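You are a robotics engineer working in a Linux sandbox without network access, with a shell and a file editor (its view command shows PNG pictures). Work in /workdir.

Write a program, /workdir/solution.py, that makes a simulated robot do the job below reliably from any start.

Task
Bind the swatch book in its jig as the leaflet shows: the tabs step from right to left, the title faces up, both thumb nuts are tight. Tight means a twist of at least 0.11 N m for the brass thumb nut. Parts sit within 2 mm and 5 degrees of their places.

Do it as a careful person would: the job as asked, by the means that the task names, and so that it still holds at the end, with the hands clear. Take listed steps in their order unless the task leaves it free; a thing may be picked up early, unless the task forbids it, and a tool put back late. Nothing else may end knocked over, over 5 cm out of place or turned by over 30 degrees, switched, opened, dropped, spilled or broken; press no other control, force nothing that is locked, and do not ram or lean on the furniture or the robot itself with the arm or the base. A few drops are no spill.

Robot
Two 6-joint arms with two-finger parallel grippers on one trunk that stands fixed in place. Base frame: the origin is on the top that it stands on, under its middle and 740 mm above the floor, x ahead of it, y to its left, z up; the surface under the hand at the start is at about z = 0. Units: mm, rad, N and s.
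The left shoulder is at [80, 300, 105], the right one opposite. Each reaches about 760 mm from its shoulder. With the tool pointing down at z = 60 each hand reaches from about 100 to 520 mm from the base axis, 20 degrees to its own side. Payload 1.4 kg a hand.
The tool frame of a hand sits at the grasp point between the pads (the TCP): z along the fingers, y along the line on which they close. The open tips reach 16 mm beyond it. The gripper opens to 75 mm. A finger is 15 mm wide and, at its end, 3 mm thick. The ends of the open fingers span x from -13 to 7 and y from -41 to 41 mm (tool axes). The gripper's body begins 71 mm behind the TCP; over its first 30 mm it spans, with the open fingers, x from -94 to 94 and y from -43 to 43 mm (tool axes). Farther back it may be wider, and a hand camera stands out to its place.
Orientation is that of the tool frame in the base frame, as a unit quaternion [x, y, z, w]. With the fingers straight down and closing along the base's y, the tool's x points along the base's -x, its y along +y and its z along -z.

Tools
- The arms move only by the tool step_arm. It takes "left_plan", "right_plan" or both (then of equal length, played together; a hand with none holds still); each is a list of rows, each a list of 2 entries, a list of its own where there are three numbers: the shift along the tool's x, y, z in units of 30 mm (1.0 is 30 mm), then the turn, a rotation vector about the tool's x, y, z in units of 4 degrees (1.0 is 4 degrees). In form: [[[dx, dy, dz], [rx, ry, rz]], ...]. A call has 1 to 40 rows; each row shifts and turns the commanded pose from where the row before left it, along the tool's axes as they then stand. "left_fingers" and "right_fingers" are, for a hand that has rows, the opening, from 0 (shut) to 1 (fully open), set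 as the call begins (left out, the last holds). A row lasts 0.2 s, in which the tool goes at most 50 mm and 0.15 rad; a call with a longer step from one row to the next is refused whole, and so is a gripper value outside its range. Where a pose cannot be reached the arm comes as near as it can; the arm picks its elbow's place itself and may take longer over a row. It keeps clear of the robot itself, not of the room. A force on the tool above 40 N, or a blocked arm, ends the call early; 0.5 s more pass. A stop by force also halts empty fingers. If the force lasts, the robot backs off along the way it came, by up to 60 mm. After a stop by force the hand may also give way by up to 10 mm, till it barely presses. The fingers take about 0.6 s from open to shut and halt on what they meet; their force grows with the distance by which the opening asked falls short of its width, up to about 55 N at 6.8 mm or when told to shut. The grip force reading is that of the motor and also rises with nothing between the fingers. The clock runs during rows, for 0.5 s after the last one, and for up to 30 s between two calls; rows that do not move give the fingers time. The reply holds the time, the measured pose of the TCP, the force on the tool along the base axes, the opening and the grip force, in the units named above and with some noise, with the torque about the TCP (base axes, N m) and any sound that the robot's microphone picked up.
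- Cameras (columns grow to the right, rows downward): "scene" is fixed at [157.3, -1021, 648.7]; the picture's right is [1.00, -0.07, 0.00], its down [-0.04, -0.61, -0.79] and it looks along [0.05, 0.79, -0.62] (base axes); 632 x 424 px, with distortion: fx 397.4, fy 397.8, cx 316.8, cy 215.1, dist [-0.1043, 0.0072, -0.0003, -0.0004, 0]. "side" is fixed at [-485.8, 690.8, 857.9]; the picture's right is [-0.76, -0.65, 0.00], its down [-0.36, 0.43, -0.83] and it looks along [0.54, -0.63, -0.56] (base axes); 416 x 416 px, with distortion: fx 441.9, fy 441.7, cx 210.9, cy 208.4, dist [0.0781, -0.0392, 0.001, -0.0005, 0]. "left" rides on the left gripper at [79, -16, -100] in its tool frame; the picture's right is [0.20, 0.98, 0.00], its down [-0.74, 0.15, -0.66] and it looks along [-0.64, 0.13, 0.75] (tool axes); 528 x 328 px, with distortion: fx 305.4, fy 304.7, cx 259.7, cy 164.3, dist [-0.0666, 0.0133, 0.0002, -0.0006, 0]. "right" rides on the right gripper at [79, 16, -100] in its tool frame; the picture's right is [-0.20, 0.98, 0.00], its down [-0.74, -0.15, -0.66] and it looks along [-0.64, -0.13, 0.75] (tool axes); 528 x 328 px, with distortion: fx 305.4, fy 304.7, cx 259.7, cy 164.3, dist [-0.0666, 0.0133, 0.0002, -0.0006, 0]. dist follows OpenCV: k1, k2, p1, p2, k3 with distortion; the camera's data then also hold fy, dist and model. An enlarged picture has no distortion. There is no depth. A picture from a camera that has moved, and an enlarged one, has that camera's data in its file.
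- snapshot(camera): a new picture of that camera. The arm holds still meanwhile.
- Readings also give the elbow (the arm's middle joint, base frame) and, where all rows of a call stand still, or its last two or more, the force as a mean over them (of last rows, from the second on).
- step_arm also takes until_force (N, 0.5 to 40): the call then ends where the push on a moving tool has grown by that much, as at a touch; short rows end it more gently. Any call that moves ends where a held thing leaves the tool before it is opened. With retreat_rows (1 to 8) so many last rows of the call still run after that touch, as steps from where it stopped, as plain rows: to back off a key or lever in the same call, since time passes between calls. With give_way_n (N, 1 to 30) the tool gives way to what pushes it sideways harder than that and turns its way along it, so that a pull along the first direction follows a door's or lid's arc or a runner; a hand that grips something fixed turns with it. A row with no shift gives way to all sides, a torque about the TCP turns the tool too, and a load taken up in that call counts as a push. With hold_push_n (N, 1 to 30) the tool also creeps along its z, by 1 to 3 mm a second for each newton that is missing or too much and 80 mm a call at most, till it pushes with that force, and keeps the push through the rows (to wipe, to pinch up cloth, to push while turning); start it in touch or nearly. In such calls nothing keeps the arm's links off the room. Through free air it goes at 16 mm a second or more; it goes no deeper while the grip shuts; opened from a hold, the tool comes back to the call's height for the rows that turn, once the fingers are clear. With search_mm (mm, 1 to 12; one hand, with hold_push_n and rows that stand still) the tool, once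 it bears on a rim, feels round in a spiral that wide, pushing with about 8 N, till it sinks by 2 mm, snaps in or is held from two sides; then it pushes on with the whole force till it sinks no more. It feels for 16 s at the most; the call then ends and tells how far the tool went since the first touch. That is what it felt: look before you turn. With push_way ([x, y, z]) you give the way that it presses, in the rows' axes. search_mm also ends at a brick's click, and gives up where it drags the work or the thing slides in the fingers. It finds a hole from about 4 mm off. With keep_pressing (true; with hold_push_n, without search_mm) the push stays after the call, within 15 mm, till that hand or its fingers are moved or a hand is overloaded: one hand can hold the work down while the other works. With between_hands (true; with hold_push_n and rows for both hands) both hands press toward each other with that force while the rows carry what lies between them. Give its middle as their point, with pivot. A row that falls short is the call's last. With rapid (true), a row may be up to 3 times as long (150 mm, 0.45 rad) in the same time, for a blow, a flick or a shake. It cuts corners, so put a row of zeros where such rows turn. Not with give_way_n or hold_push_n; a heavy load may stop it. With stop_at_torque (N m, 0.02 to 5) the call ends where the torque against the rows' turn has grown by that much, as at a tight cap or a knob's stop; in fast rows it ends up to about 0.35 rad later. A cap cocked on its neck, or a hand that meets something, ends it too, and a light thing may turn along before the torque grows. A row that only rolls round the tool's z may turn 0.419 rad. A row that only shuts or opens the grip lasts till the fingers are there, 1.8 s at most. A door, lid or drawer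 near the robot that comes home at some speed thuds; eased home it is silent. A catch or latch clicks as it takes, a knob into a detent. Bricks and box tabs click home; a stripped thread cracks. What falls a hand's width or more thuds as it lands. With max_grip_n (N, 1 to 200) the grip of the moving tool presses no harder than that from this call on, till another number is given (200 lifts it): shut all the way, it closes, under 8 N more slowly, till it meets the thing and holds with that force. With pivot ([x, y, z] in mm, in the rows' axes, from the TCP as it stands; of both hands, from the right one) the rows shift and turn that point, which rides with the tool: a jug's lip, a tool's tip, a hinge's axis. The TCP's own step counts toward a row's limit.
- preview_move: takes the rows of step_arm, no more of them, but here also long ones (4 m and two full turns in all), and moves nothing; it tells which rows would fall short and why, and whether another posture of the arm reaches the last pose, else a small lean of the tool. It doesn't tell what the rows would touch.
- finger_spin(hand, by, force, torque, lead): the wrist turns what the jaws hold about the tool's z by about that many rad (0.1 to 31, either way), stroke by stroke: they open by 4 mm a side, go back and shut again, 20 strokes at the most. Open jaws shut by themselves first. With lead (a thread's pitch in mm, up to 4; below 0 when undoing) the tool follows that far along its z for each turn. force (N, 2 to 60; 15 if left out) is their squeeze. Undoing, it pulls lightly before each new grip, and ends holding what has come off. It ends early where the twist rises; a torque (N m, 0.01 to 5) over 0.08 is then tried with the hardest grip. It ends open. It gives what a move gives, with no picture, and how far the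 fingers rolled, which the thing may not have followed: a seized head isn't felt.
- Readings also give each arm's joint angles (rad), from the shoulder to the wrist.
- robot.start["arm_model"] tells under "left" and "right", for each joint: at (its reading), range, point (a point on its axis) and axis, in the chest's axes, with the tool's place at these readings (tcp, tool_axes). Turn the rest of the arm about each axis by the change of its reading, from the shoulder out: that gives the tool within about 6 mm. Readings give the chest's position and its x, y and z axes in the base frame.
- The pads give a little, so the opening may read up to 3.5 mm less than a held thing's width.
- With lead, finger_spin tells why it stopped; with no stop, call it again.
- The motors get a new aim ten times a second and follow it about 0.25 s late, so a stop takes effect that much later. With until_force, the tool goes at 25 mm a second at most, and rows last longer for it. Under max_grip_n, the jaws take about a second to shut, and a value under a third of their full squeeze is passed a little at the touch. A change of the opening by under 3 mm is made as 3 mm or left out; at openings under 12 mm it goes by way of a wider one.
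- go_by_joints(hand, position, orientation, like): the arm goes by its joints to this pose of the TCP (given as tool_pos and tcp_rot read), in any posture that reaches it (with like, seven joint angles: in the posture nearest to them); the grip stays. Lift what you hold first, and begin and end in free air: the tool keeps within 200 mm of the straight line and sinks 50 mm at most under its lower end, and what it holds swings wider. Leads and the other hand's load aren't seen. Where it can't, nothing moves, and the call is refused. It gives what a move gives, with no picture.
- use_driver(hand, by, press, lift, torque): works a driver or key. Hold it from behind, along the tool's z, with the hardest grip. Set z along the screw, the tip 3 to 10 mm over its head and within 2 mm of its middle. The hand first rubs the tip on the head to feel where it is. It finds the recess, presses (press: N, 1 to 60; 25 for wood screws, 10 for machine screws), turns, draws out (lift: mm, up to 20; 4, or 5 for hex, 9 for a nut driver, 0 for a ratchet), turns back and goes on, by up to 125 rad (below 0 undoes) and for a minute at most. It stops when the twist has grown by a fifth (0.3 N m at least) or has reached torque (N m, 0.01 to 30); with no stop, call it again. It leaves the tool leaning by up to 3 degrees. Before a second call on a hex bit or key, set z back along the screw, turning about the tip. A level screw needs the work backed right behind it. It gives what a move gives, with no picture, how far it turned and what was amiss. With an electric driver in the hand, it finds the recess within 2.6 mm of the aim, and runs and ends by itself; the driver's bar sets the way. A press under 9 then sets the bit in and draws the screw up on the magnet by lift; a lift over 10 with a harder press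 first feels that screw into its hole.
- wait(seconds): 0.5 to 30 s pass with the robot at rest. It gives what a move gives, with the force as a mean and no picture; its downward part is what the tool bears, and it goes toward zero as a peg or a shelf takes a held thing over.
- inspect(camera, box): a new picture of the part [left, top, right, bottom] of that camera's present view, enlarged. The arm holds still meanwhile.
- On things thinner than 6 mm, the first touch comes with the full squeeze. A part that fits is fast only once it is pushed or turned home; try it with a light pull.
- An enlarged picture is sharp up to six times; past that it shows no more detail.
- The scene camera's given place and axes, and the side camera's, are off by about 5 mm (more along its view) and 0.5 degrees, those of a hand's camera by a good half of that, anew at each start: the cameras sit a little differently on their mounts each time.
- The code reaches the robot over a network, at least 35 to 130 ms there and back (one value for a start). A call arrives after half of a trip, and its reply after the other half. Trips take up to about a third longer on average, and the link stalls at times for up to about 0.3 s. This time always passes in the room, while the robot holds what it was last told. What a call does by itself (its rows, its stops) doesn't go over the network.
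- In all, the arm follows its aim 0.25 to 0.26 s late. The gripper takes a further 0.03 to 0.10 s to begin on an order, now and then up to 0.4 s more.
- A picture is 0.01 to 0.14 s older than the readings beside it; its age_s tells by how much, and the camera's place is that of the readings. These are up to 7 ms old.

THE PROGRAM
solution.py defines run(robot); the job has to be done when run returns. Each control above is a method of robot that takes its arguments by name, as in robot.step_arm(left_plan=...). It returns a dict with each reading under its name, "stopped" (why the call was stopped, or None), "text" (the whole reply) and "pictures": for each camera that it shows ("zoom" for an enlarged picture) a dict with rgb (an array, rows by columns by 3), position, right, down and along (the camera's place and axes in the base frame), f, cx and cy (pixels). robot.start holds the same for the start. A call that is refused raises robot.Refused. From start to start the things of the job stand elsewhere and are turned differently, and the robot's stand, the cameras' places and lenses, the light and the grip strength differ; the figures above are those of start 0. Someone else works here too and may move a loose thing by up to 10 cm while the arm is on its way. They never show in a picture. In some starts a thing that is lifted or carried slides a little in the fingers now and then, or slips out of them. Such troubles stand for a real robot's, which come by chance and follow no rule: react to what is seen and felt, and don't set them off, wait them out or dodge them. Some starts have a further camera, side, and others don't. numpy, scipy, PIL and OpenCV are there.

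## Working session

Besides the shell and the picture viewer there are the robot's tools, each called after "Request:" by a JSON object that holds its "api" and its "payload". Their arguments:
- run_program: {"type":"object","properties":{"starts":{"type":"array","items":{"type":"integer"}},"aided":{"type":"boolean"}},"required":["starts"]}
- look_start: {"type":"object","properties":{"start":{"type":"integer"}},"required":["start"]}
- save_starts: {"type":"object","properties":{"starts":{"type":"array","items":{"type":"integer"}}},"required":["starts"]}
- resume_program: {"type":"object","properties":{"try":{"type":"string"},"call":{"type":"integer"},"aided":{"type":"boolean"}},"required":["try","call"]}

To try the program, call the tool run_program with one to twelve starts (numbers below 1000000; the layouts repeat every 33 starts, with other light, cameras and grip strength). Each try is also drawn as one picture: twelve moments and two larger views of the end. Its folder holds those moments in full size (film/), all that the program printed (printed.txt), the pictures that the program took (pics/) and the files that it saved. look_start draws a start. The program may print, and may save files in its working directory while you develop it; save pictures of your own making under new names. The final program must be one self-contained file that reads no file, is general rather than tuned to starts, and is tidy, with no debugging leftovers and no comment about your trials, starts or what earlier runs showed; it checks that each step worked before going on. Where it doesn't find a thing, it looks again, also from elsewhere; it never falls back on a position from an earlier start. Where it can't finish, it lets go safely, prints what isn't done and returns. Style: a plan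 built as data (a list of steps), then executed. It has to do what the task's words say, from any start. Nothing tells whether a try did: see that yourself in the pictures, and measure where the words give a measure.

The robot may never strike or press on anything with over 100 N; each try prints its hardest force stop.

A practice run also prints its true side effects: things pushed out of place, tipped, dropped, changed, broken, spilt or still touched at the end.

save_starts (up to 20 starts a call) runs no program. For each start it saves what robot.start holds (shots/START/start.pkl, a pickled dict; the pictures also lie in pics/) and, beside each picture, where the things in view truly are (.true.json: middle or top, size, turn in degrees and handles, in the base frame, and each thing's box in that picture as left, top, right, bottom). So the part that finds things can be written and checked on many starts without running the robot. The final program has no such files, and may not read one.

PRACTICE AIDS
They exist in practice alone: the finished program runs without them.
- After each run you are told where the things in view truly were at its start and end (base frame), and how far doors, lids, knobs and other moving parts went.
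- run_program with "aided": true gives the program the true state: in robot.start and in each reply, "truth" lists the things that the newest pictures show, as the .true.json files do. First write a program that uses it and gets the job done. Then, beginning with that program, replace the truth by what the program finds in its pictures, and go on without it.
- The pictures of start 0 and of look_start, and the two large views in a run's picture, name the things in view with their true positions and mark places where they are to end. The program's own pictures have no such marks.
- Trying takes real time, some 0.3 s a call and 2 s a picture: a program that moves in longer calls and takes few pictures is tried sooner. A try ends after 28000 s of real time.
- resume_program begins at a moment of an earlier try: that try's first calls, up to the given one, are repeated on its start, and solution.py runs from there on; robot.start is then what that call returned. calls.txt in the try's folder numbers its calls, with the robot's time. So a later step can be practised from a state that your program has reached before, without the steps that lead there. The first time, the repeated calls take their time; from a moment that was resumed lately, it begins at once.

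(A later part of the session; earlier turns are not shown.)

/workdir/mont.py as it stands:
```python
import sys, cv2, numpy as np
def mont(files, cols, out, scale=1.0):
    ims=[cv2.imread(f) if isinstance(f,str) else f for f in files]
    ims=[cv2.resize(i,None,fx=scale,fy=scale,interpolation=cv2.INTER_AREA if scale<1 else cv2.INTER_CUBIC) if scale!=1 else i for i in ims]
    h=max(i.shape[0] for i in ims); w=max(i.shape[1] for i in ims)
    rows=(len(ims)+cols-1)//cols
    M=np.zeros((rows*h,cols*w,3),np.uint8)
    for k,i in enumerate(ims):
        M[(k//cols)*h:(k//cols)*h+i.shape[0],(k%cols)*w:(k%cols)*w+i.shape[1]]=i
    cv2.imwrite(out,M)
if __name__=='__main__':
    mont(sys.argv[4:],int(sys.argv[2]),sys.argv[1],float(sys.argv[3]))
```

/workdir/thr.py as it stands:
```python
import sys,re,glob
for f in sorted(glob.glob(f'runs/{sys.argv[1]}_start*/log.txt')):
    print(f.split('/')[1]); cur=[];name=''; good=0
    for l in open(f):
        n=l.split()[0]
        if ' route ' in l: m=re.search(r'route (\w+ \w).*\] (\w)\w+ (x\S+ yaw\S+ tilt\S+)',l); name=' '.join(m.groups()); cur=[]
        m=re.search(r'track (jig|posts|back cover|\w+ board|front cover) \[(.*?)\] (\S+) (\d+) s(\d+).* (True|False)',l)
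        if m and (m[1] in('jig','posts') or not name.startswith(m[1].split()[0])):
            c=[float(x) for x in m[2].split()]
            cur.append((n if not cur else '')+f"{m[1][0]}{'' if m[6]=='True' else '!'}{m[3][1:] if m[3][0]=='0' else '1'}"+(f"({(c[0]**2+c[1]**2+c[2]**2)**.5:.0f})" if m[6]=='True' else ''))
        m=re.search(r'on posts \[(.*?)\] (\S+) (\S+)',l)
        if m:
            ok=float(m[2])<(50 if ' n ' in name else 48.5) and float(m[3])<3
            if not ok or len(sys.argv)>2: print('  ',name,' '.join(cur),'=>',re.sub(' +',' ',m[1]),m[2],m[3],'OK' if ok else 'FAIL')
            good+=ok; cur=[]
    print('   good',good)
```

```bash
cd /workdir && python3 thr.py 034 all | grep -v -E "(first|second) [nw]" | grep -v "FAIL" | sed 's/=>.*//' | cut -c1-120 | head -90
```

```text
034_start33
   black b r x13 yaw0 tilt-0 2j.77(5) p1(0) p1(0) p1(1) j.86(1) j.86(0) j.93(0) 
   purple b r x-13 yaw180 tilt-0 14j!.68 j.69(5) p1(0) p!.00 p1(2) j.76(2) 
   blue b r x-13 yaw180 tilt-0 24j!.67 j.67(2) p1(1) p!.00 p1(2) j.82(1) 
   teal b r x-25 yaw0 tilt-8 35j.79(2) p1(0) p1(0) p1(2) j!.64 
   green b r x25 yaw0 tilt-0 43j.73(3) p1(0) p1(0) p.97(1) j.85(1) j.78(0) 
   yellow b r x13 yaw0 tilt-0 55j.75(2) p1(0) p1(0) p1(1) j.93(0) j.91(0) j.94(0) 
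   orange b r x13 yaw180 tilt-0 66j!.59 j!.59 p1(2) p!.00 p!.72 p.88(2) j.89(1) 
   red b r x13 yaw0 tilt-0 77j.90(3) p.94(1) p1(0) p1(1) j.94(1) 
   white b r x-13 yaw180 tilt-0 86j!.47 j!.41 p1(2) p!.00 p1(1) j.97(1) j.92(0) j.95(0) 
   front c r x13 yaw0 tilt-0 100j.92(1) p1(0) p1(0) p1(2) j.78(0) 
   good 16
034_start35
   good 0
034_start37
   black b r x13 yaw0 tilt-0 4j.80(6) p1(1) p1(1) p1(1) j.85(1) 
   purple b r x13 yaw0 tilt-0 13j.75(1) p1(1) p1(1) p1(2) j.83(1) j.88(0) 
   good 2
034_start42
   black b r x13 yaw0 tilt-0 2j.86(1) p1(0) p1(0) p1(0) j.96(0) 
   good 1
034_start44
   black b r x13 yaw0 tilt-0 2j!.68 j.80(12) p1(2) p1(0) p1(1) j.92(1) 
   purple b r x13 yaw0 tilt-0 14j.74(2) p1(2) p1(0) p1(1) j.95(0) 
   blue b r x-13 yaw180 tilt-16 25j!.62 j.63(4) p1(0) p!.00 p1(2) j!.67 
   teal b l x-13 yaw180 tilt8 35j.81(7) p1(1) p.97(1) p1(0) j.77(1) j.85(1) j.83(0) j.91(0) j.82(0) 
   green b r x25 yaw0 tilt-0 50j.75(5) p1(0) p.85(1) p1(3) j.86(1) j.86(0) 
   yellow b r x13 yaw0 tilt-0 63j.74(2) p1(0) p1(0) p1(0) j1(1) 
   orange b r x13 yaw0 tilt-0 103j.79(5) p.97(1) p1(1) p.94(1) j1(1) j.96(0) 
   red b r x13 yaw0 tilt-0 114j.84(3) p.94(0) p.86(1) p1(3) j.92(1) j.96(0) 
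   white b r x13 yaw0 tilt-0 127j.81(3) p.97(0) p1(1) p1(0) j1(0) 
   front c l x-13 yaw180 tilt8 142j.85(2) p1(2) p.91(2) p1(2) j.72(1) 
   good 14
034_start45
   black b r x-13 yaw0 tilt-0 12j.92(2) p1(1) p1(1) p1(2) j!.68 
   purple b l x-13 yaw180 tilt-0 25j.75(3) p1(1) p.94(0) p1(1) j.81(1) j.94(1) j.82(0) 
   blue b l x-13 yaw180 tilt-0 38j.74(6) p1(1) p1(0) p1(3) j.78(1) 
   teal b l x-13 yaw180 tilt-0 48j.77(6) p1(0) p!.00 p1(2) j.81(0) 
   green b r x25 yaw0 tilt-0 57j.81(5) p1(0) p1(0) p1(1) j.80(2) j.82(0) j.79(0) j.81(0) 
   yellow b l x13 yaw180 tilt-0 73j.81(4) p1(0) p1(1) p1(1) j.89(1) j.78(0) 
   orange b r x13 yaw0 tilt-0 87j.88(3) p1(1) p1(0) p.91(1) j.92(1) 
   red b l x-13 yaw180 tilt-0 96j.75(4) p.97(0) p1(1) p1(2) j.81(0) 
   white b l x-13 yaw180 tilt-0 111j.76(3) p.94(1) p1(1) p1(1) j.88(1) j.85(0) 
   front c l x-13 yaw180 tilt-0 120j.75(7) p1(0) p1(0) p1(1) j.84(0) 
   good 14
034_start49
   black b r x13 yaw0 tilt-0 3j.81(4) p1(0) p1(0) p1(0) j.88(1) j.86(0) j.94(0) j.93(0) 
   purple b r x13 yaw0 tilt-0 14j.75(3) p1(1) p.97(0) p1(1) j.90(1) 
   good 2
034_start53
   black b r x-13 yaw180 tilt-16 6j.82(8) p1(1) p1(0) p1(1) j!.70 
   purple b r x13 yaw0 tilt-0 17j!.70 j.76(5) p1(1) p1(0) p1(1) j!.69 j!.68 
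   blue b r x-13 yaw180 tilt24 53j.78(1) p1(2) p.88(1) p1(2) j!.53 j!.56 
   teal b r x-25 yaw180 tilt8 65j!.56 j!.59 p1(7) p!.00 p1(1) j.71(2) j.70(0) j.79(0) 
   green b r x-25 yaw180 tilt-0 78j!.50 j!.61 p1(6) p!.00 p1(2) j.77(1) j.78(0) j.73(0) 
   yellow b r x13 yaw0 tilt-0 94j.76(5) p1(0) p1(0) p1(1) j.71(1) j.76(0) j.82(1) 
   good 6
034_start54
   black b r x-25 yaw0 tilt-0 3j!.68 j.69(5) p1(4) p1(3) p1(1) j!.68 j!.62 j!.69 j!.62 
   purple b l x-13 yaw180 tilt-0 21j.82(5) p1(1) p1(0) p1(1) j!.56 
   blue b l x-13 yaw180 tilt-0 32j.85(2) p1(2) p1(1) p1(1) j.96(1) j.92(0) 
   teal b l x-13 yaw180 tilt-0 42j.84(4) p1(2) p1(1) p1(1) j.92(1) j.89(0) 
   green b r x-25 yaw0 tilt-0 52j!.67 j!.57 p1(2) p1(3) p1(1) j!.62 j!.69 j!.62 
   yellow b r x13 yaw0 tilt-0 71j!.66 j.74(3) p1(1) p1(0) p1(1) j.79(1) j.72(0) j.92(1) 
   orange b r x13 yaw0 tilt8 92j!.67 j.74(7) p.94(2) p1(2) p.81(2) j!.69 j.74(1) j.90(0) 
   red b l x-13 yaw180 tilt-0 105j.97(4) p1(1) p1(1) p1(1) j!.54 j.95(2) j.96(0) 
   white b r x13 yaw0 tilt-0 119j!.64 j!.59 p1(4) p1(1) p1(1) j!.54 
   front c l x-13 yaw180 tilt-0 130j.90(3) p1(1) p1(1) p1(2) j.92(1) j.92(0) 
   good 14
034_start60
   black b r x-13 yaw0 tilt-0 3j.89(7) p1(1) p1(1) p1(2) j!.61 j!.62 j.72(1) j!.68 
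   purple b r x13 yaw0 tilt-0 20j.87(5) p1(0) p1(0) p1(2) j.88(1) 
   blue b l x-13 yaw180 tilt-0 32j.87(5) p1(1) p1(1) p1(3) j.92(0) 
   teal b l x-13 yaw180 tilt-0 43j.81(3) p1(1) p1(1) p1(1) j.88(1) j.88(0) 
   green b r x25 yaw0 tilt-0 54j.72(4) p1(4) p1(3) p1(3) j.81(2) 
   yellow b r x13 yaw0 tilt-0 69j.82(2) p1(0) p1(0) p1(1) j.80(1) 
   good 6
034_start62
   black b r x13 yaw0 tilt-0 2j.80(2) p1(1) p1(1) p1(0) j.92(1) j.93(0) 
   good 1
034_start64
   black b r x13 yaw0 tilt-0 3j.79(8) p1(0) p1(0) p1(1) j.85(1) 
   purple b r x13 yaw0 tilt-0 15j.77(3) p1(1) p1(0) p1(1) j.91(0) j.77(0) j.74(0) 
   blue b r x-13 yaw0 tilt-8 26j.80(3) p1(0) p1(0) p1(1) j!.65 j!.63 
   good 3
```

```bash
cd /workdir && R=runs/034_start53; awk '$1>=32 && $1<=60' $R/log.txt | grep -E "track|on posts" | cut -c1-150; python3 mont.py v/m.png 3 0.7 $R/d032_j* $R/d033* $R/d035* $R/d041* $R/d049* $R/d036* runs/034_start44/d091_j* runs/034_start44/d092* runs/034_start44/d094* runs/034_start45/d005* runs/034_start45/d008* runs/034_start45/d009*
```

```text
32   track jig [ 5.56  0.2  -1.53  0.64 -0.3  -0.32] 0.75 106 s14 sd [2.17 2.69 1.79] [0.34 0.26 0.36] True
33   track posts [ 2.67 -1.58  0.46  0.07  0.03  0.02] 1.00 32 s3 sd [2.27 2.29 0.6 ] [0.76 0.82 0.54] True
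34   track posts [ 0.21  0.69  0.2   0.04 -0.02  0.59] 0.86 12 s1 sd [0.87 0.91 0.56] [0.84 0.56 0.43] False
35   track posts [ 0.25  2.94  2.14  0.49 -0.07 -0.03] 1.00 32 s3 sd [1.55 1.84 1.59] [0.93 0.57 0.66] True
36   track jig [-0.26 -0.81 -0.15 -0.04  0.13 -0.2 ] 0.49 24 s1 sd [1.1  1.06 0.93] [0.29 0.11 0.28] False
37   on posts [0.59 0.6  0.54 0.55] 52.75 0.11 [0.3, 1.3, 10.6]
38   track jig [-0.48 -2.6  -0.72 -0.54  0.2  -0.04] 0.74 105 s3 sd [1.57 1.7  1.39] [0.34 0.26 0.35] True
39   track posts [ 2.18 -1.51  0.3   0.03  0.03  0.04] 1.00 32 s2 sd [2.24 2.26 0.6 ] [0.75 0.81 0.53] True
40   track posts [ 0.73  0.42  0.52  0.07 -0.14  0.24] 0.78 25 s4 sd [0.86 0.91 0.55] [0.82 0.53 0.4 ] False
41   track posts [ 0.02  2.9   1.75  0.44 -0.05 -0.02] 1.00 32 s3 sd [1.49 1.74 1.43] [0.88 0.57 0.63] True
42   track jig [ 0.01 -0.84 -0.5  -0.07  0.05 -0.15] 0.59 29 s1 sd [1.05 1.02 0.9 ] [0.28 0.09 0.27] False
43   track jig [-0.38 -0.97 -0.48 -0.07  0.08 -0.15] 0.60 28 s2 sd [1.06 1.05 0.92] [0.27 0.09 0.26] False
44   track jig [-0.23 -1.03 -0.53 -0.11  0.06 -0.11] 0.69 34 s1 sd [1.08 1.07 0.93] [0.27 0.08 0.26] False
45   on posts [ 0.01  1.15 -0.04  1.11] 51.2 0.31 [-1.6, 0.1, 9.3]
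46   track jig [-0.87 -1.35 -0.43 -0.34  0.17 -0.16] 0.76 107 s2 sd [1.56 1.73 1.39] [0.31 0.24 0.33] True
47   track posts [ 2.03 -1.44  0.17  0.01  0.01  0.04] 1.00 32 s1 sd [2.21 2.23 0.59] [0.74 0.81 0.53] True
48   track posts [ 0.65  0.34  0.3   0.04 -0.1   0.3 ] 0.84 27 s2 sd [0.85 0.9  0.55] [0.8  0.53 0.4 ] True
49   track posts [-0.1   1.52  0.68  0.21 -0.02 -0.06] 1.00 32 s1 sd [1.48 1.63 1.41] [0.86 0.32 0.63] True
50   track jig [ 0.34 -0.99 -0.31 -0.09  0.01 -0.15] 0.63 29 s1 sd [1.04 1.02 0.9 ] [0.29 0.1  0.28] False
51   track jig [ 0.25 -0.94 -0.23 -0.07  0.04 -0.17] 0.64 30 s1 sd [1.05 1.02 0.9 ] [0.29 0.09 0.27] False
52   on posts [ 0.18 -0.72  0.12 -0.78] 51.9 0.2 [0.1, 0.3, 8.8]
53   track jig [-0.29 -1.17 -0.4  -0.37  0.13 -0.06] 0.78 112 s2 sd [1.53 1.7  1.37] [0.3  0.23 0.32] True
54   track posts [ 1.96 -1.39  0.17  0.01  0.01  0.04] 1.00 32 s1 sd [2.19 2.21 0.58] [0.73 0.79 0.52] True
55   track posts [ 0.67  0.36  0.36  0.05 -0.11  0.28] 0.88 28 s2 sd [0.84 0.89 0.54] [0.8  0.52 0.39] True
56   track posts [ 0.09  1.37  0.79  0.21 -0.03 -0.06] 1.00 32 s1 sd [1.48 1.63 1.4 ] [0.86 0.32 0.63] True
57   track jig [-0.23  0.72  0.09  0.09 -0.04  0.07] 0.53 28 s1 sd [1.05 1.03 0.91] [0.36 0.12 0.33] False
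58   track jig [ 0.26 -1.08 -0.51 -0.09 -0.04 -0.12] 0.56 27 s2 sd [1.06 1.04 0.91] [0.29 0.09 0.28] False
60   on posts [-1.36  0.42 -1.37  0.41] 44.89 0.4 [0.1, -0.2, 2.6]
60   track blue board [-0.17 -2.38  2.26  0.08  0.4  -0.25] 0.90 101 s5 sd [1.99 1.99 1.44] [0.32 0.06 0.22] True
```

View /workdir/v/m.png

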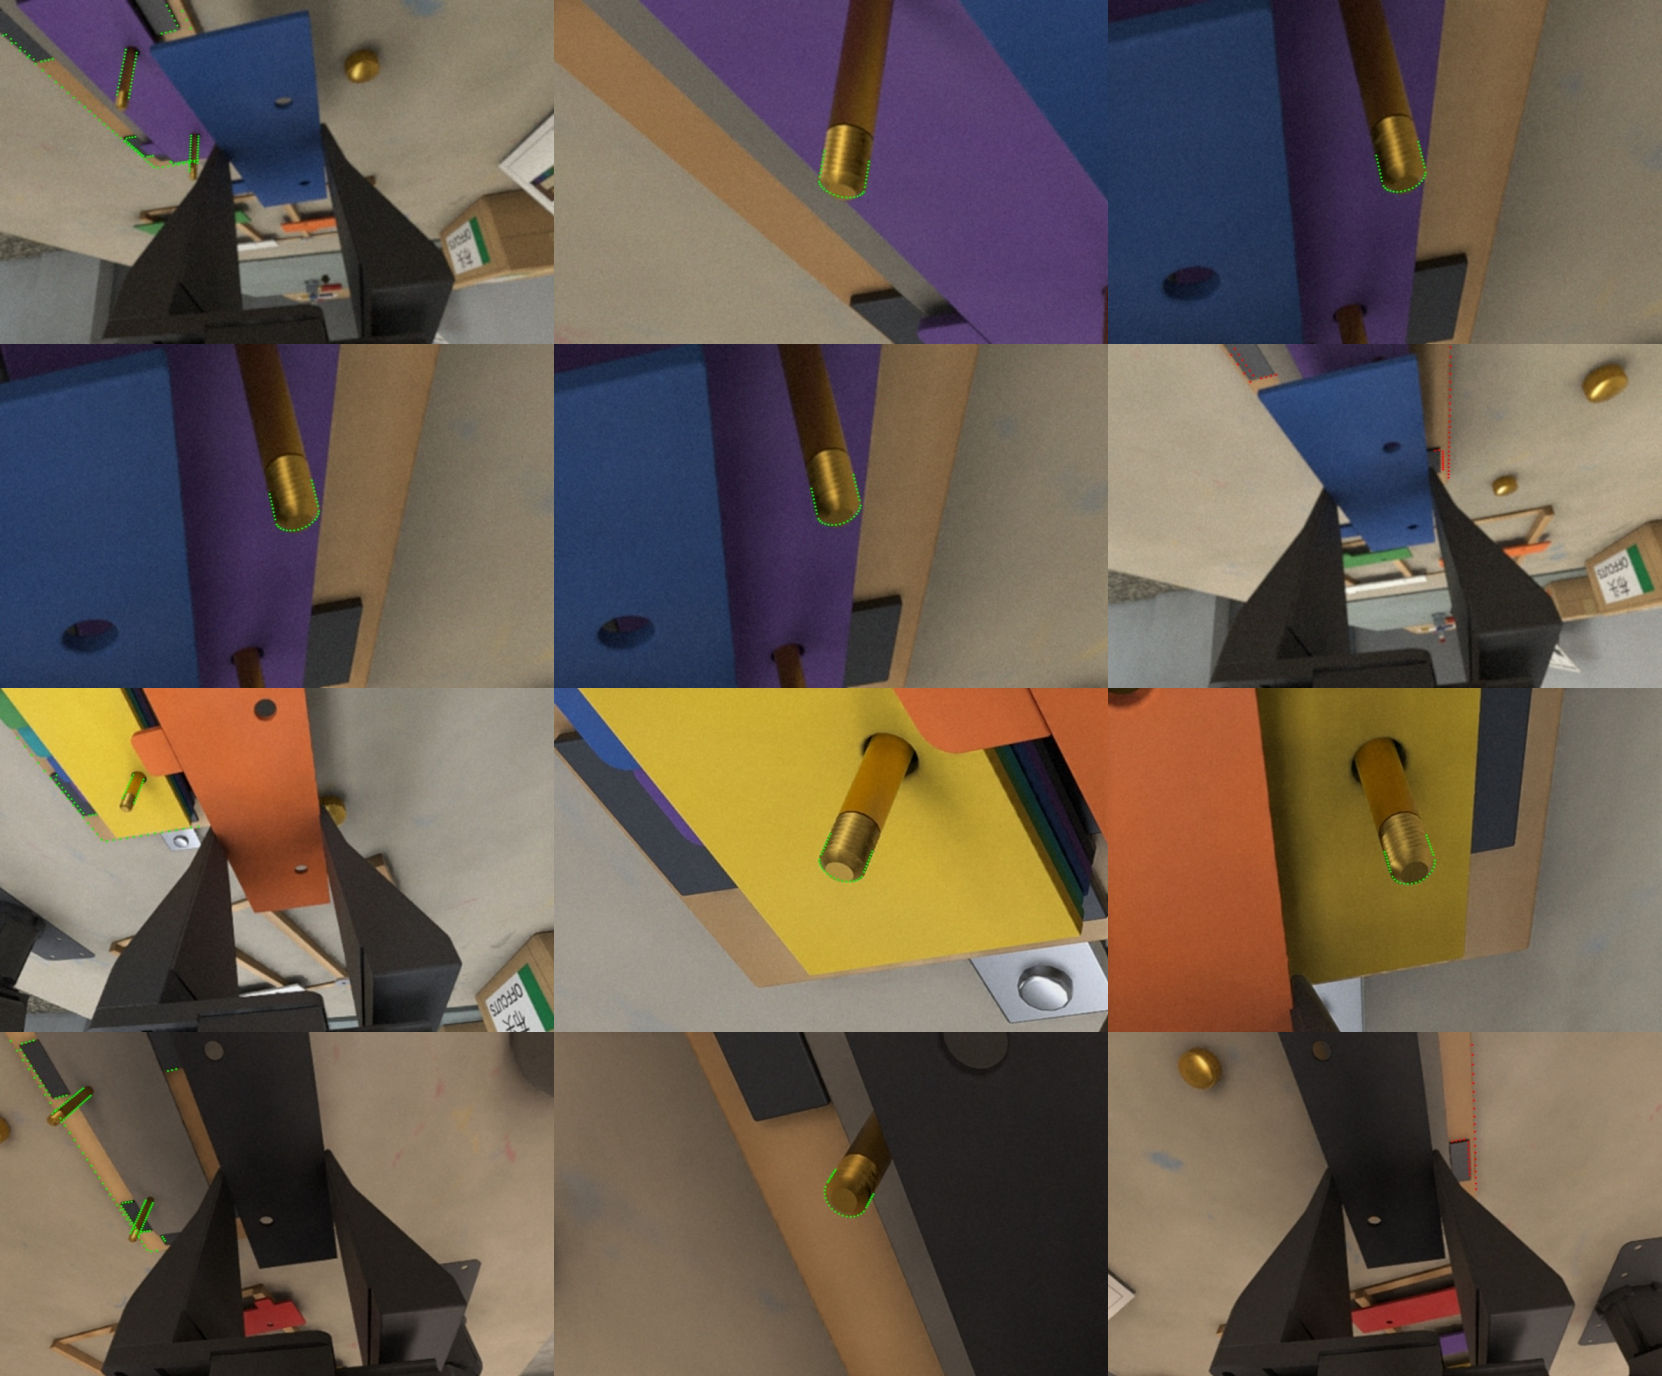

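```bash
cd /workdir && for s in 44 54 33; do echo == $s; grep -B7 -E "TROUBLE" runs/034_start$s/log.txt | grep -v -E "CK|crept|^--" | cut -c1-190 ; done
```

```text
== 44
19   rel [-0.34  0.23 -0.17  0.24] 0.1 [0.9, -1.0, 2.6]
19   track purple board [-0.13 -1.68  1.02 -0.39 -0.57 -0.04] 0.87 102 s3 sd [1.98 1.89 1.37] [0.16 0.06 0.26] True
20   seated [-0.25 -1.57  0.7  -0.38 -0.52 -0.05]
20 route blue board [ 377.05 -319.35    0.08    0.01   -0.01   22.05] right x-13 yaw180 tilt-16 roll0 None t 289.3
20   track blue board [-0.01  1.25  9.38 -0.46  0.32 -0.27] 0.98 121 s47 sd [2.88 2.52 1.64] [0.12 0.05 0.27] False
21   track blue board [-0.01  1.25  9.38 -0.46  0.32 -0.27] 0.98 121 s47 sd [2.88 2.52 1.64] [0.12 0.05 0.27] False
22 TROUBLE blue board 0 the blue board is not where it was
44   rel [-1.61  0.69 -1.27  0.71] -1.2 [0.1, -0.2, 2.5]
44   track teal board [-0.81 -0.77 -0.   -0.08  0.36  0.27] 0.92 98 s1 sd [1.71 1.72 1.14] [0.22 0.06 0.28] True
45   seated [-0.74 -0.72  0.04 -0.06  0.33  0.27]
45 route green board [ 207.5  -383.18    0.13   -0.01   -0.02 -159.34] right x25 yaw0 tilt-0 roll0 None t 369.2
45   track green board [-0.93 -0.82 11.26  0.46 -0.35  0.37] 0.60 75 s55 sd [3.2  3.3  1.72] [0.18 0.07 0.31] False
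46   track green board [-5.81 -0.81 11.23 -0.19 -0.5   0.31] 0.95 124 s59 sd [3.2  3.3  1.72] [0.14 0.06 0.24] False
47 TROUBLE green board 0 the green board is not where it was
99   settle [-11.28  -0.14  -1.86   0.62] 53.64
99   settle [-11.32   0.25  -1.9    1.01] 54.96
99   settle [-11.08   0.36  -1.85   1.1 ] 57.5
99      sink 7.0 [-1.3  -0.38  8.21] 1.21 [1.2, -1.1, 4.7]
99      sink 3.28 [-0.99 -0.48  7.27] 5.2 [0.7, -1.0, 8.3]
99   hold [ 0.07 -0.01  0.19 -0.05  0.8  -0.03] 0.99 81 42.8
99   on posts [-12.09   0.9   -2.86   1.66] 52.06 1.72 [0.7, -1.0, 8.3]
99 TROUBLE orange board 0 the orange board does not go on the posts
120   rel [-0.51  0.89 -0.3   0.89] 0.23 [-0.3, 0.5, 2.0]
120   track red board [ 0.48 -1.14  0.83 -0.09 -0.36 -0.09] 0.91 101 s1 sd [1.68 1.66 1.37] [0.17 0.06 0.27] True
121   seated [ 0.32 -1.06  0.52 -0.11 -0.32 -0.09]
121 route white board [ 269.75 -544.48   -0.2     0.02   -0.01   19.97] right x13 yaw0 tilt-0 roll0 None t 1010.8
121   track white board [-0.88  0.15 10.   -0.78 -1.27 -0.91] 0.57 64 s43 sd [3.6  3.56 1.9 ] [0.19 0.09 0.33] False
122   track white board [-0.81 -0.24 12.02 -1.15  0.33 -0.48] 0.95 107 s58 sd [3.6  3.56 1.9 ] [0.16 0.06 0.27] False
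123 TROUBLE white board 0 the white board is not where it was
== 54
68      sink 1.69 [1.08 0.96 4.42] 2.72 [8.8, 5.6, 0.4]
68      sink 1.77 [1.08 0.84 3.93] 4.89 [9.3, 5.8, 2.1]
68      sink 1.43 [0.86 0.8  4.1 ] 7.56 [7.2, 5.0, 0.6]
68      sink 1.6 [-1.9  -1.47  4.74] 10.7 [-7.0, -5.5, -2.5]
68   down [-0.35 -2.38 -3.24] [-7.0, -5.5, -2.5] [409.96  40.58  -0.  ]
68   gap 42.8
68 TEXT right ['stopped in row 3 (right hand): the held thing left the tool; the commanded pose is now the measured one'] [0.69 0.84 0.98 1.28 1.54 1.78] [0.7  0.82 0.91 1.36 1.57 1.79]
68 TROUBLE yellow board 0 the right arm was stopped: stopped in row 3 (right hand): the held thing left the tool; the commanded pose is now the measured one
84   track orange board [-0.47 -0.58 -0.75 -0.13  0.17 -0.08] 0.99 115 s3 sd [0.97 0.84 0.99] [0.14 0.05 0.17] True
85      sink 2.43 [1.22 0.3  5.68] 3.25 [7.9, 8.2, 1.8]
85      sink 2.27 [ 0.37 -0.66  3.94] 4.93 [8.4, 7.4, 1.5]
85      sink 1.44 [-0.46 -0.16  3.65] 7.14 [6.0, 4.9, 1.5]
85      sink 1.15 [1.82 2.83 5.68] 11.67 [-6.8, -6.9, -1.6]
85   down [-1.55 -2.99 -4.18] [-6.8, -6.9, -1.6] [406.62  36.09   0.01]
85   gap 0.0
85 TROUBLE orange board 0 the fingers missed the orange board
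86   track orange board [-0.83 -0.85 -0.85 -0.13  0.02  0.1 ] 0.99 113 s2 sd [0.96 0.82 0.98] [0.14 0.05 0.17] True
87      sink 4.61 [0.85 0.54 4.97] 0.36 [6.7, 6.1, 1.7]
87      sink 1.99 [ 0.32 -0.12  4.46] 2.83 [8.3, 7.7, 1.1]
87      sink 1.78 [0.73 2.36 5.18] 6.22 [-5.3, -6.9, -1.2]
87      sink 2.07 [0.14 3.52 5.54] 9.69 [-1.8, -1.8, 0.4]
87   down [-2.99 -1.87 -4.04] [-1.8, -1.8, 0.4] [407.04  35.89   0.01]
87   gap 0.0
87 TROUBLE orange board 1 the fingers missed the orange board
87 route orange board [407.04  35.89   0.01   0.01   0.02 -60.1 ] right x13 yaw0 tilt-0 roll0 None t 908.5
87   track orange board [1.07 5.75 1.18 0.46 0.07 0.52] 0.22 25 s20 sd [1.46 1.34 1.05] [0.58 0.19 0.58] False
88   track orange board [ 0.18 21.41  1.01  1.11  0.18  1.87] 0.93 105 s280 sd [1.46 1.34 1.05] [0.15 0.08 0.24] False
89 TROUBLE orange board 2 the orange board is not where it was
== 33
129      sink 2.19 [-0.38  0.13  5.26] 4.8 [-0.1, -0.6, 6.0]
129   hold [-0.14  0.04 -0.13 -0.16 -0.    0.  ] 1.00 45 18.2
129   on posts [-0.65 -0.44] 49.78 0.51 [-0.1, -0.6, 6.0]
129   track first nut [-2.3   1.45 -1.52  0.2   0.04  0.03] 0.18 15 s3 sd [2.27 2.51 1.91] [0.68 0.12 0.82] False
130   track first nut [-4.52 -2.13 -0.91  0.23  0.53  0.18] 0.52 44 s3 sd [3.41 3.73 3.11] [0.49 0.1  0.63] False
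131 TROUBLE first nut 0 the first nut does not show on the posts
131 round first nut [ 295.58 -171.3    27.87] 0.87 73 [ 295.87 -171.61   68.97]
131 route first nut [ 291.82 -172.73   44.43   -9.52    3.66  -19.92] right x0 yaw0 tilt-0 roll0 None t 992.5
131   track first nut [  2.14   5.85 -12.91  -4.66  -0.12   3.76] 0.50 42 s23 sd [2.66 3.28 3.06] [0.31 0.34 0.58] False
132   track first nut [ -3.9  -11.2   -6.97  -4.35   0.36   1.49] 0.48 40 s20 sd [2.66 3.28 3.06] [0.27 0.3  0.59] False
133 TROUBLE first nut 1 the first nut is not where it was
133 round first nut [ 521.16 -104.29   -6.34] 0.99 83 [ 525.54 -102.87  -14.45]
133 route first nut [537.43 -98.5   -0.35   0.04   0.01   2.91] right x0 yaw0 tilt16 roll0 None t 1005.4
133   track first nut [-2.32 -2.54 -1.35 -0.24  0.28  3.52] 0.96 81 s2 sd [3.41 4.   4.37] [0.27 0.07 0.35] True
134   track first nut [0. 0. 0. 0. 0. 0.] 0.00 0 s0 sd [1.17 1.31 1.33] [1.17 1.31 1.33] False
135 TROUBLE first nut 2 the first nut is not clear to see
135 route first nut [535.7  -98.79  -0.16   0.02   0.01   6.59] right x0 yaw0 tilt16 roll0 None t 1019.0
135   track first nut [0. 0. 0. 0. 0. 0.] 0.00 0 s0 sd [1.71 1.95 1.72] [1.71 1.95 1.72] False
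136   track first nut [0. 0. 0. 0. 0. 0.] 0.00 0 s0 sd [1.71 1.95 1.72] [1.71 1.95 1.72] False
137 TROUBLE first nut 3 the first nut is not where it was
137 round first nut [ 673.27 -275.66    0.41] 0.57 48 [ 674.84 -276.94   -1.03]
137 round first nut [ 297.54 -172.18   18.3 ] 0.81 68 [ 304.28 -172.39   57.61]
137 route first nut [ 304.08 -176.07   48.28   -0.43   -0.49    4.19] right x0 yaw0 tilt-0 roll0 None t 1032.8
137   track first nut [ -2.8    5.4  -10.76   1.13  -4.44  -7.52] 0.50 42 s27 sd [3.09 3.25 2.96] [0.44 0.16 1.25] False
138   track first nut [ -1.84   6.26 -11.88   1.11  -6.41  -1.23] 0.45 38 s29 sd [3.09 3.25 2.96] [0.24 0.09 0.79] False
139 round first nut [ 475.   -122.12  -15.82] 1.0 84 [ 463.3  -125.26   -5.05]
139 TROUBLE first nut 4 the first nut is not where it was
150      sink 1.34 [-0.13  0.1   3.77] 5.77 [0.3, -1.6, 6.8]
150   hold [-0.14  0.05 -0.13  0.08  0.55 -0.  ] 1.00 44 18.2
150   on posts [-0.49 -0.11] 48.33 0.26 [0.3, -1.6, 6.8]
150   track first nut [-1.68  0.94 -1.63  0.38  0.31 -0.08] 0.48 40 s2 sd [2.26 2.53 1.96] [0.48 0.1  0.61] False
151   track first nut [ 0.64  1.21 -3.14  0.46  0.14 -0.33] 0.48 40 s2 sd [3.41 3.77 3.16] [0.49 0.11 0.72] False
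152 TROUBLE first nut 5 the first nut does not show on the posts
199   nut [-0.67  0.79 -0.26 -0.01 -1.22 -0.01] 0.90 76
200   nut height 44.25 True
200 route second nut [ 538.36 -103.22   -0.15    0.01    0.02   14.43] right x0 yaw0 tilt16 roll0 None t 1562.4
200   track second nut [0. 0. 0. 0. 0. 0.] 0.00 0 s0 sd [3.7  5.14 3.32] [3.7  5.14 3.32] False
201   track second nut [0. 0. 0. 0. 0. 0.] 0.00 0 s0 sd [3.7  5.14 3.32] [3.7  5.14 3.32] False
202 round second nut [ 758.92 -264.96   -9.22] 0.42 35 [ 786.76 -277.05  -20.91]
202 TROUBLE second nut 0 the second nut is not where it was
```

```bash
cd /workdir && R=runs/034_start33; python3 mont.py v/m.png 4 0.52 $R/d129* $R/d130* $R/d131* $R/d133* $R/d134* $R/d135* $R/d137* $R/d150_f* $R/d151* $R/d152* $R/d153* $R/d157* $R/d200_s* $R/d202* $R/d170* $R/d171*; awk '$1>=152 && $1<=171' $R/log.txt | grep -v -E "sink|crept|settle|seen|hold|front" | cut -c1-170
```

```text
152 TROUBLE first nut 5 the first nut does not show on the posts
152 CK trouble call 589 t 1110.7
152 CK first nut call 589 t 1110.7
152 round first nut [ 372.66 -165.92  -11.63] 0.99 83 [ 371.1  -167.08   -0.57]
152 route first nut [ 369.93 -167.45    0.33   -3.56  -10.52   20.22] right x0 yaw0 tilt-0 roll0 None t 1119.2
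152   track first nut [-3.08 -3.24  0.66  1.68 -0.12 -0.76] 0.98 82 s5 sd [3.22 3.57 3.83] [0.14 0.07 0.53] True
153   track first nut [-0.33  0.88 -1.38  0.19  0.42  0.08] 0.92 77 s4 sd [0.99 0.84 0.87] [0.14 0.06 0.34] True
154   track first nut [ 0.11  0.27 -0.35  0.24  0.25 -0.02] 0.89 75 s1 sd [0.52 0.43 0.5 ] [0.12 0.05 0.29] True
155   down [ 0.09 -0.16 -3.4 ] [0.6, -0.9, 2.0] [ 366.81 -171.16    0.79]
155   gap 18.6
157   track posts [ 1.29  0.18  0.14  0.01  0.01 -0.05] 1.00 32 s0 sd [2.15 2.2  0.74] [0.31 0.7  0.7 ] True
161   on posts [0.36 0.43] 54.32 1.41 [2.9, -1.1, 15.0]
163   track posts [-0.38 -0.23  0.06  0.   -0.    0.03] 1.00 32 s0 sd [2.11 2.13 0.63] [0.28 0.64 0.6 ] True
165   on posts [-0.11 -0.57] 52.73 0.12 [1.7, -1.0, 8.7]
166   track posts [-0.25 -0.18  0.1  -0.    0.03  0.03] 1.00 32 s0 sd [2.11 2.13 0.63] [0.28 0.63 0.61] True
170   on posts [4.15 1.14] 50.57 1.22 [0.7, -0.6, 6.2]
171   track posts [-1.1   0.08  0.08  0.01 -0.    0.04] 1.00 32 s0 sd [2.1  2.13 0.62] [0.28 0.63 0.6 ] True
```

View /workdir/v/m.png

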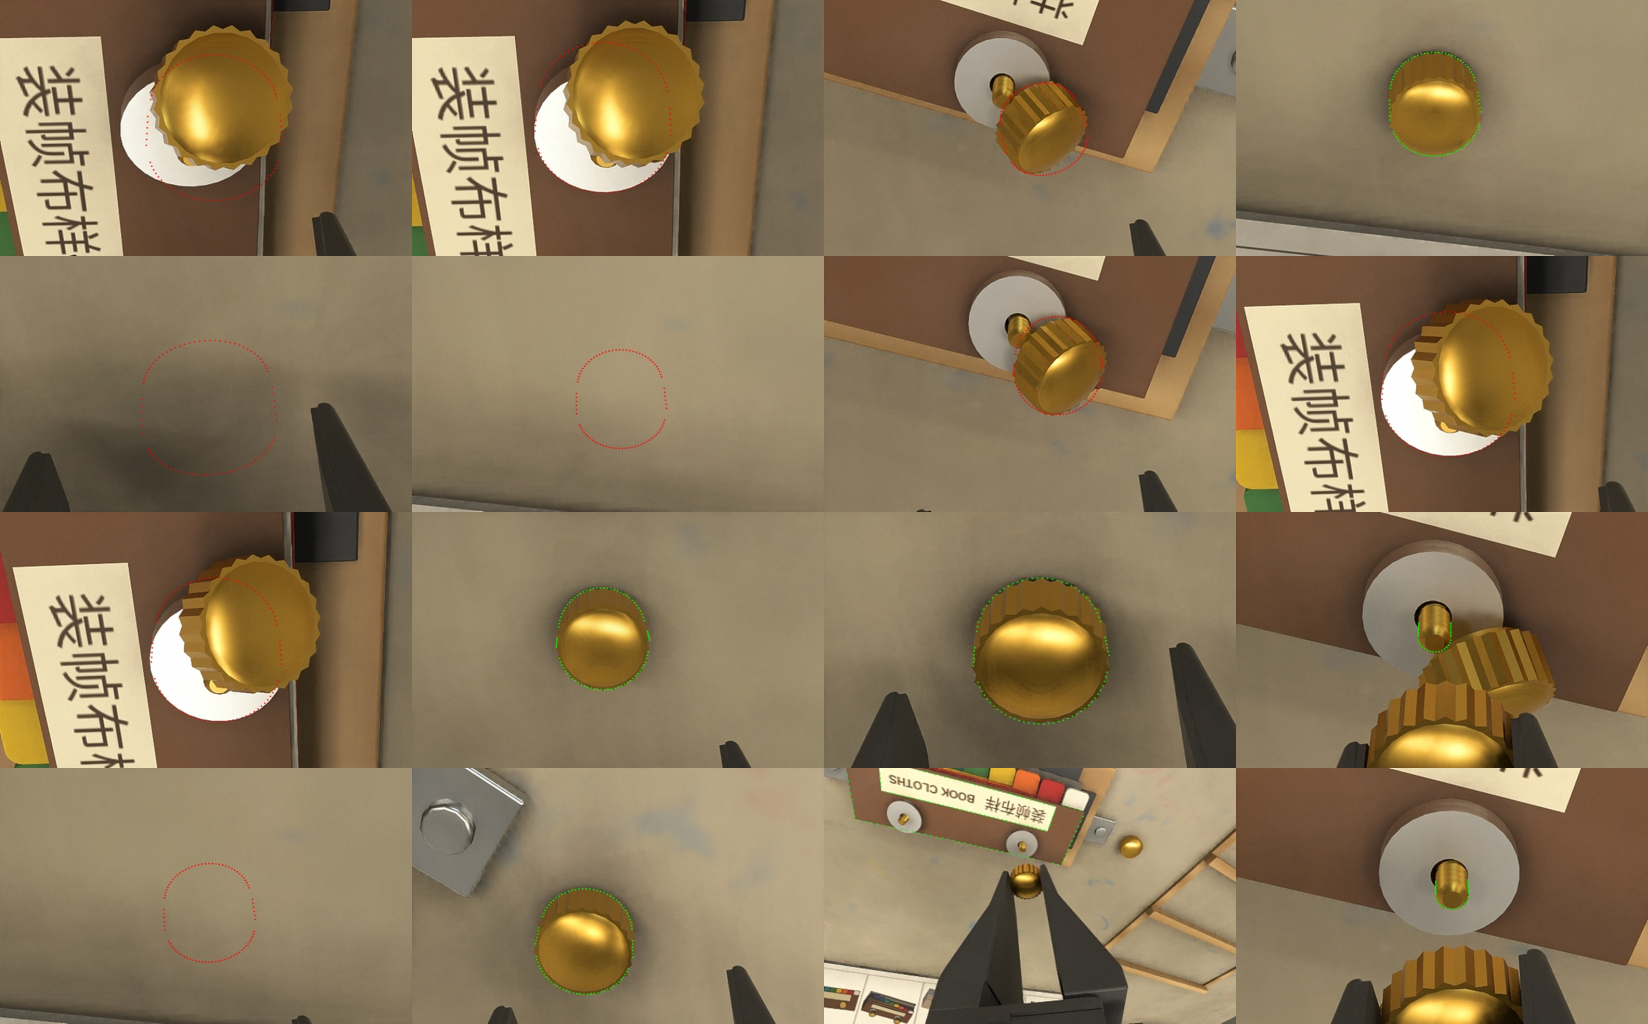

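```bash
cd /workdir && R=runs/034_start33; awk '$1>=122 && $1<=129 || $1>=140 && $1<=150 || $1>=171&&$1<=178' $R/log.txt | cut -c1-200; for f in runs/03[0-4]*/log.txt; do echo $f $(awk '/route .* nut/{n=1} n&&/on posts/' $f | sed 's/.*on posts//'); done
```

```text
122   track first nut [-0.41  2.05  0.18  0.03  0.14 -0.38] 0.96 81 s4 sd [1.   1.11 1.15] [0.22 0.08 0.25] True
123   track first nut [-0.17  0.21  0.1   0.07  0.11 -2.39] 0.98 82 s1 sd [0.49 0.55 0.6 ] [0.2  0.06 0.22] True
124   track first nut [-0.33  0.16 -0.17  0.07  0.18 -0.16] 0.99 83 s1 sd [0.47 0.52 0.55] [0.19 0.07 0.21] True
125      sink 3.07 [0.58 0.01 5.5 ] 2.43 [1.0, -0.8, 2.1]
125      sink 2.2 [-0.47 -0.12  1.02] 1.25 [1.5, -1.1, 1.9]
125      sink 0.0 [-0.28  1.73 -0.18] 1.07 [-3.0, -0.3, 1.3]
125   down [ 0.03  1.68 -3.36] [-3.0, -0.3, 1.3] [ 525.94 -358.75   -0.01]
125   gap 18.2
125   hold [-0.45  0.26 -0.59 -0.18 -2.33  0.  ] 1.00 44 18.2
125   track front cover [-1.72  3.26  1.1   0.64  0.42 -0.07] 0.97 133 s3 sd [2.29 2.49 1.67] [0.11 0.09 0.14] True
126   track posts [-0.49 -0.39 -0.05 -0.   -0.02  0.05] 1.00 32 s0 sd [2.15 2.18 0.72] [0.32 0.72 0.66] True
127   settle [ 0.18 -0.77] 53.27
127   hold [-0.14  0.04 -0.12 -0.05  0.25  0.  ] 0.95 42 18.2
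127   track front cover [ 0.09 -0.09 -0.14  0.03 -0.    0.03] 0.98 128 s0 sd [0.71 0.79 0.63] [0.1  0.09 0.12] True
128   seen [ 0.39 -0.79] 53.48
128   settle [-0.59 -0.39] 53.97
128   hold [-0.2   0.01 -0.18  0.03  0.59 -0.  ] 0.98 44 18.2
128   track front cover [-0.08  0.08  0.02  0.03  0.02  0.  ] 0.97 127 s0 sd [0.39 0.44 0.36] [0.09 0.09 0.11] True
129   seen [-0.24 -0.55] 53.86
129      sink 3.74 [-0.59  0.07  5.47] 1.73 [-0.5, -1.4, 3.9]
129      sink 2.19 [-0.38  0.13  5.26] 4.8 [-0.1, -0.6, 6.0]
129   hold [-0.14  0.04 -0.13 -0.16 -0.    0.  ] 1.00 45 18.2
129   on posts [-0.65 -0.44] 49.78 0.51 [-0.1, -0.6, 6.0]
129        crept [ 0.36 -0.36  0.18]
129   track first nut [-2.3   1.45 -1.52  0.2   0.04  0.03] 0.18 15 s3 sd [2.27 2.51 1.91] [0.68 0.12 0.82] False
140   track first nut [-2.99  2.23 -0.16 -0.48  0.18 -2.  ] 1.00 84 s13 sd [1.02 1.01 1.02] [0.22 0.1  0.25] True
141   track first nut [-0.63  0.33 -0.03 -0.04  0.09 -0.35] 0.99 83 s2 sd [0.53 0.53 0.57] [0.19 0.09 0.22] True
142        crept [-0.1   0.07  0.42]
142   track first nut [-0.24  0.17  0.29 -0.04  0.04 -0.49] 0.99 83 s1 sd [0.47 0.47 0.51] [0.18 0.09 0.21] True
143      sink 1.98 [0.81 0.36 3.2 ] 1.23 [1.1, -0.5, 1.8]
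143      sink 0.7 [-0.66  0.2  -0.25] 0.27 [1.9, -1.3, 2.2]
143   down [ 0.07  0.45 -3.29] [1.9, -1.3, 2.2] [ 467.08 -120.52   -0.02]
143   gap 18.2
143   hold [-0.08  0.11 -0.11  0.06 -0.62  0.  ] 0.98 43 18.2
143   track front cover [-8.68  8.94  0.78  0.    1.13 -0.45] 0.84 117 s14 sd [4.37 4.27 1.93] [0.16 0.13 0.18] True
144   track posts [-0.63 -1.09 -0.17 -0.02 -0.01  0.11] 0.41 13 s0 sd [2.13 2.16 0.69] [0.41 1.   0.66] False
145   track posts [ 3.62 -0.74 -0.38 -0.04 -0.04 -0.08] 0.97 31 s3 sd [2.13 2.16 0.69] [0.31 0.71 0.64] True
146   settle [-1.67 -1.94] 54.23
146   settle [0.19 0.4 ] 54.93
146   hold [-0.02  0.01 -0.02 -0.05 -0.2  -0.  ] 0.91 40 18.2
146   track front cover [ 0.47  0.74 -1.48  0.25 -0.21  0.04] 0.85 114 s13 sd [0.69 0.76 0.62] [0.15 0.11 0.15] True
147   seen [-0.6   0.62] 56.41
147   settle [1.07 0.87] 56.01
147   settle [-0.17  0.15] 52.44
147        crept [-1.11 -0.57 -1.17]
147   hold [-0.18  0.   -0.16  0.25  1.46 -0.  ] 1.00 44 18.2
147   track front cover [-1.07  0.28 -0.11  0.15  0.03  0.09] 0.81 108 s7 sd [0.46 0.5  0.41] [0.18 0.16 0.22] True
148   seen [-0.96 -0.74] 51.17
148   settle [-0.2   0.46] 53.36
148   hold [-0.26  0.12 -0.24 -0.03 -0.08 -0.  ] 0.93 41 18.2
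148   track front cover [ 0.57  0.3  -0.88  0.25 -0.09  0.06] 0.87 116 s9 sd [0.46 0.51 0.43] [0.12 0.1  0.14] True
149   seen [-0.29  0.73] 53.8
149   settle [-0.43 -0.58] 52.06
149   hold [-0.07  0.01 -0.07  0.03 -0.09 -0.  ] 1.00 44 18.2
149   track front cover [ 0.46  0.45 -0.4   0.23 -0.04  0.01] 0.87 116 s7 sd [0.38 0.43 0.35] [0.12 0.09 0.13] True
150   seen [-0.5  -0.41] 52.39
150      sink 3.15 [-0.11  0.31  4.44] 1.28 [0.6, -1.6, 2.1]
150      sink 1.77 [-0.09  0.13  3.84] 3.35 [1.0, -0.9, 5.7]
150      sink 1.34 [-0.13  0.1   3.77] 5.77 [0.3, -1.6, 6.8]
150   hold [-0.14  0.05 -0.13  0.08  0.55 -0.  ] 1.00 44 18.2
150   on posts [-0.49 -0.11] 48.33 0.26 [0.3, -1.6, 6.8]
150        crept [ 0.13 -0.36  0.36]
150   track first nut [-1.68  0.94 -1.63  0.38  0.31 -0.08] 0.48 40 s2 sd [2.26 2.53 1.96] [0.48 0.1  0.61] False
171   track posts [-1.1   0.08  0.08  0.01 -0.    0.04] 1.00 32 s0 sd [2.1  2.13 0.62] [0.28 0.63 0.6 ] True
172   settle [-1.38 -1.35] 55.26
172   settle [-0.61  0.29] 53.88
172   hold [-0.09  0.01 -0.06 -0.15  1.09 -0.  ] 1.00 43 18.6
172   track front cover [ 0.05  0.35 -0.49  0.08 -0.02  0.11] 0.96 129 s3 sd [0.64 0.73 0.54] [0.09 0.07 0.12] True
173   seen [-0.65  0.45] 54.29
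173   settle [0.74 0.4 ] 55.05
173   hold [-0.12  0.02 -0.15 -0.11 -0.16 -0.  ] 0.95 41 18.6
173   track front cover [ 0.13 -0.01 -0.11  0.04 -0.01  0.03] 0.97 130 s0 sd [0.41 0.47 0.35] [0.08 0.07 0.12] True
174   seen [0.85 0.52] 54.96
174   settle [ 0.99 -0.83] 54.77
174   settle [-0.51 -0.59] 53.64
174   hold [ 0.09 -0.    0.08  0.02 -0.52  0.  ] 1.00 44 18.6
174   track front cover [-0.08  0.    0.12  0.05  0.02  0.01] 0.96 129 s0 sd [0.35 0.4  0.3 ] [0.08 0.07 0.11] True
175   seen [-0.65 -0.54] 53.95
175   settle [-1.97 -0.87] 52.74
175   settle [2.07 1.05] 56.38
175   settle [-0.43  0.28] 54.76
175   hold [ 0.02 -0.03  0.04 -0.11  0.53  0.  ] 0.98 42 18.6
175   track front cover [-0.12 -0.1   0.23 -0.    0.04  0.03] 0.93 124 s1 sd [0.38 0.43 0.32] [0.08 0.07 0.12] True
176   seen [-0.51  0.27] 54.67
176      sink 4.17 [ 1.16 -0.37  4.  ] 0 [0.9, -1.5, 2.3]
176      sink 1.5 [0.78 0.37 3.72] 2.22 [1.7, -1.5, 3.1]
176      sink 1.22 [0.69 0.44 3.53] 4.53 [3.0, 0.7, 8.0]
176   hold [-0.52  0.02 -0.42  0.11 -1.12  0.  ] 0.98 42 18.6
176   on posts [0.81 1.91] 47.76 0.53 [3.0, 0.7, 8.0]
176   track first nut [ 0.88 -0.14  0.52 -0.13  0.24 -0.06] 0.95 80 s0 sd [2.24 2.55 1.98] [0.24 0.06 0.35] True
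177   seated [ 0.51 -0.11  0.19 -0.12  0.21 -0.01]
177 sweep x0 yaw0 tilt-0 roll0 -1.85 1.85
177   nut [ 0.29  0.45 -0.13 -0.32  0.79  0.04] 0.99 83
178        crept [-0.66 -0.34 -0.04]
178   nut [-3.28 -3.31 -0.25  0.48 -1.13  0.09] 0.98 82
runs/030_start0/log.txt [-0.1 1.13] 48.8 1.08 [1.7, -1.7, 6.6]
runs/031_start1/log.txt
runs/031_start11/log.txt
runs/031_start12/log.txt
runs/031_start2/log.txt
runs/031_start20/log.txt
runs/031_start27/log.txt
runs/031_start3/log.txt
runs/031_start31/log.txt
runs/031_start4/log.txt
runs/031_start5/log.txt
runs/031_start6/log.txt
runs/031_start9/log.txt
runs/032_start0/log.txt
runs/033_start12/log.txt
runs/033_start31/log.txt
runs/034_start33/log.txt [-0.65 -0.44] 49.78 0.51 [-0.1, -0.6, 6.0] [-0.49 -0.11] 48.33 0.26 [0.3, -1.6, 6.8] [0.36 0.43] 54.32 1.41 [2.9, -1.1, 15.0] [-0.11 -0.57] 52.73 0.12 [1.7, -1.0, 8.7] [4.15 1.14] 50.57 1.22 [0.7, -0.6, 6.2] [0.81 1.91] 47.76 0.53 [3.0, 0.7, 8.0] [-1.4 -0.5] 49.17 0.61 [-0.1, -0.8, 8.4]
runs/034_start35/log.txt
runs/034_start37/log.txt
runs/034_start42/log.txt
runs/034_start44/log.txt [0.78 0.12] 48.33 1.57 [1.6, -0.3, 6.0] [1.41 0.61] 46.9 0.3 [1.8, -0.7, 9.0]
runs/034_start45/log.txt [ 0.92 -0.75] 48.28 1.46 [3.3, -3.0, 10.4] [0.21 2.27] 47.33 1.32 [3.9, 2.5, 7.0]
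runs/034_start49/log.txt
runs/034_start53/log.txt
runs/034_start54/log.txt [0.17 1.48] 49.48 1.17 [3.9, 6.3, 10.8] [0.21 0.59] 48.9 0.86 [2.2, 1.4, 8.3]
runs/034_start60/log.txt
runs/034_start62/log.txt
runs/034_start64/log.txt
```

```bash
cd /workdir && R=runs/034_start33; grep -E "^1(31|52|77) CK" $R/log.txt; sed -n '524,540p;576,590p' $R/calls.txt | cut -c1-200
```

```text
131 CK trouble call 515 t 983.8
131 CK first nut call 515 t 983.8
152 CK trouble call 589 t 1110.7
152 CK first nut call 589 t 1110.7
524 1005.5 s snapshot
525 1005.7 s inspect
526 1011.9 s step_arm
527 1012.0 s inspect
528 1015.1 s step_arm
529 1015.2 s inspect
530 1015.4 s snapshot
531 1019.0 s step_arm
532 1021.8 s step_arm
533 1021.8 s inspect
534 1022.6 s snapshot
535 1022.8 s snapshot
536 1025.8 s step_arm
537 1032.8 s step_arm
538 1032.9 s snapshot
539 1033.2 s inspect
540 1033.3 s inspect
576 1092.7 s inspect
577 1092.8 s snapshot
578 1094.6 s step_arm
579 1096.2 s step_arm
580 1097.8 s step_arm
581 1097.9 s inspect
582 1103.0 s step_arm
583 1104.6 s step_arm
584 1106.8 s step_arm
585 1106.8 s inspect
586 1108.7 s step_arm
587 1108.8 s inspect
588 1110.7 s step_arm
589 1110.8 s snapshot
590 1119.2 s step_arm
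```

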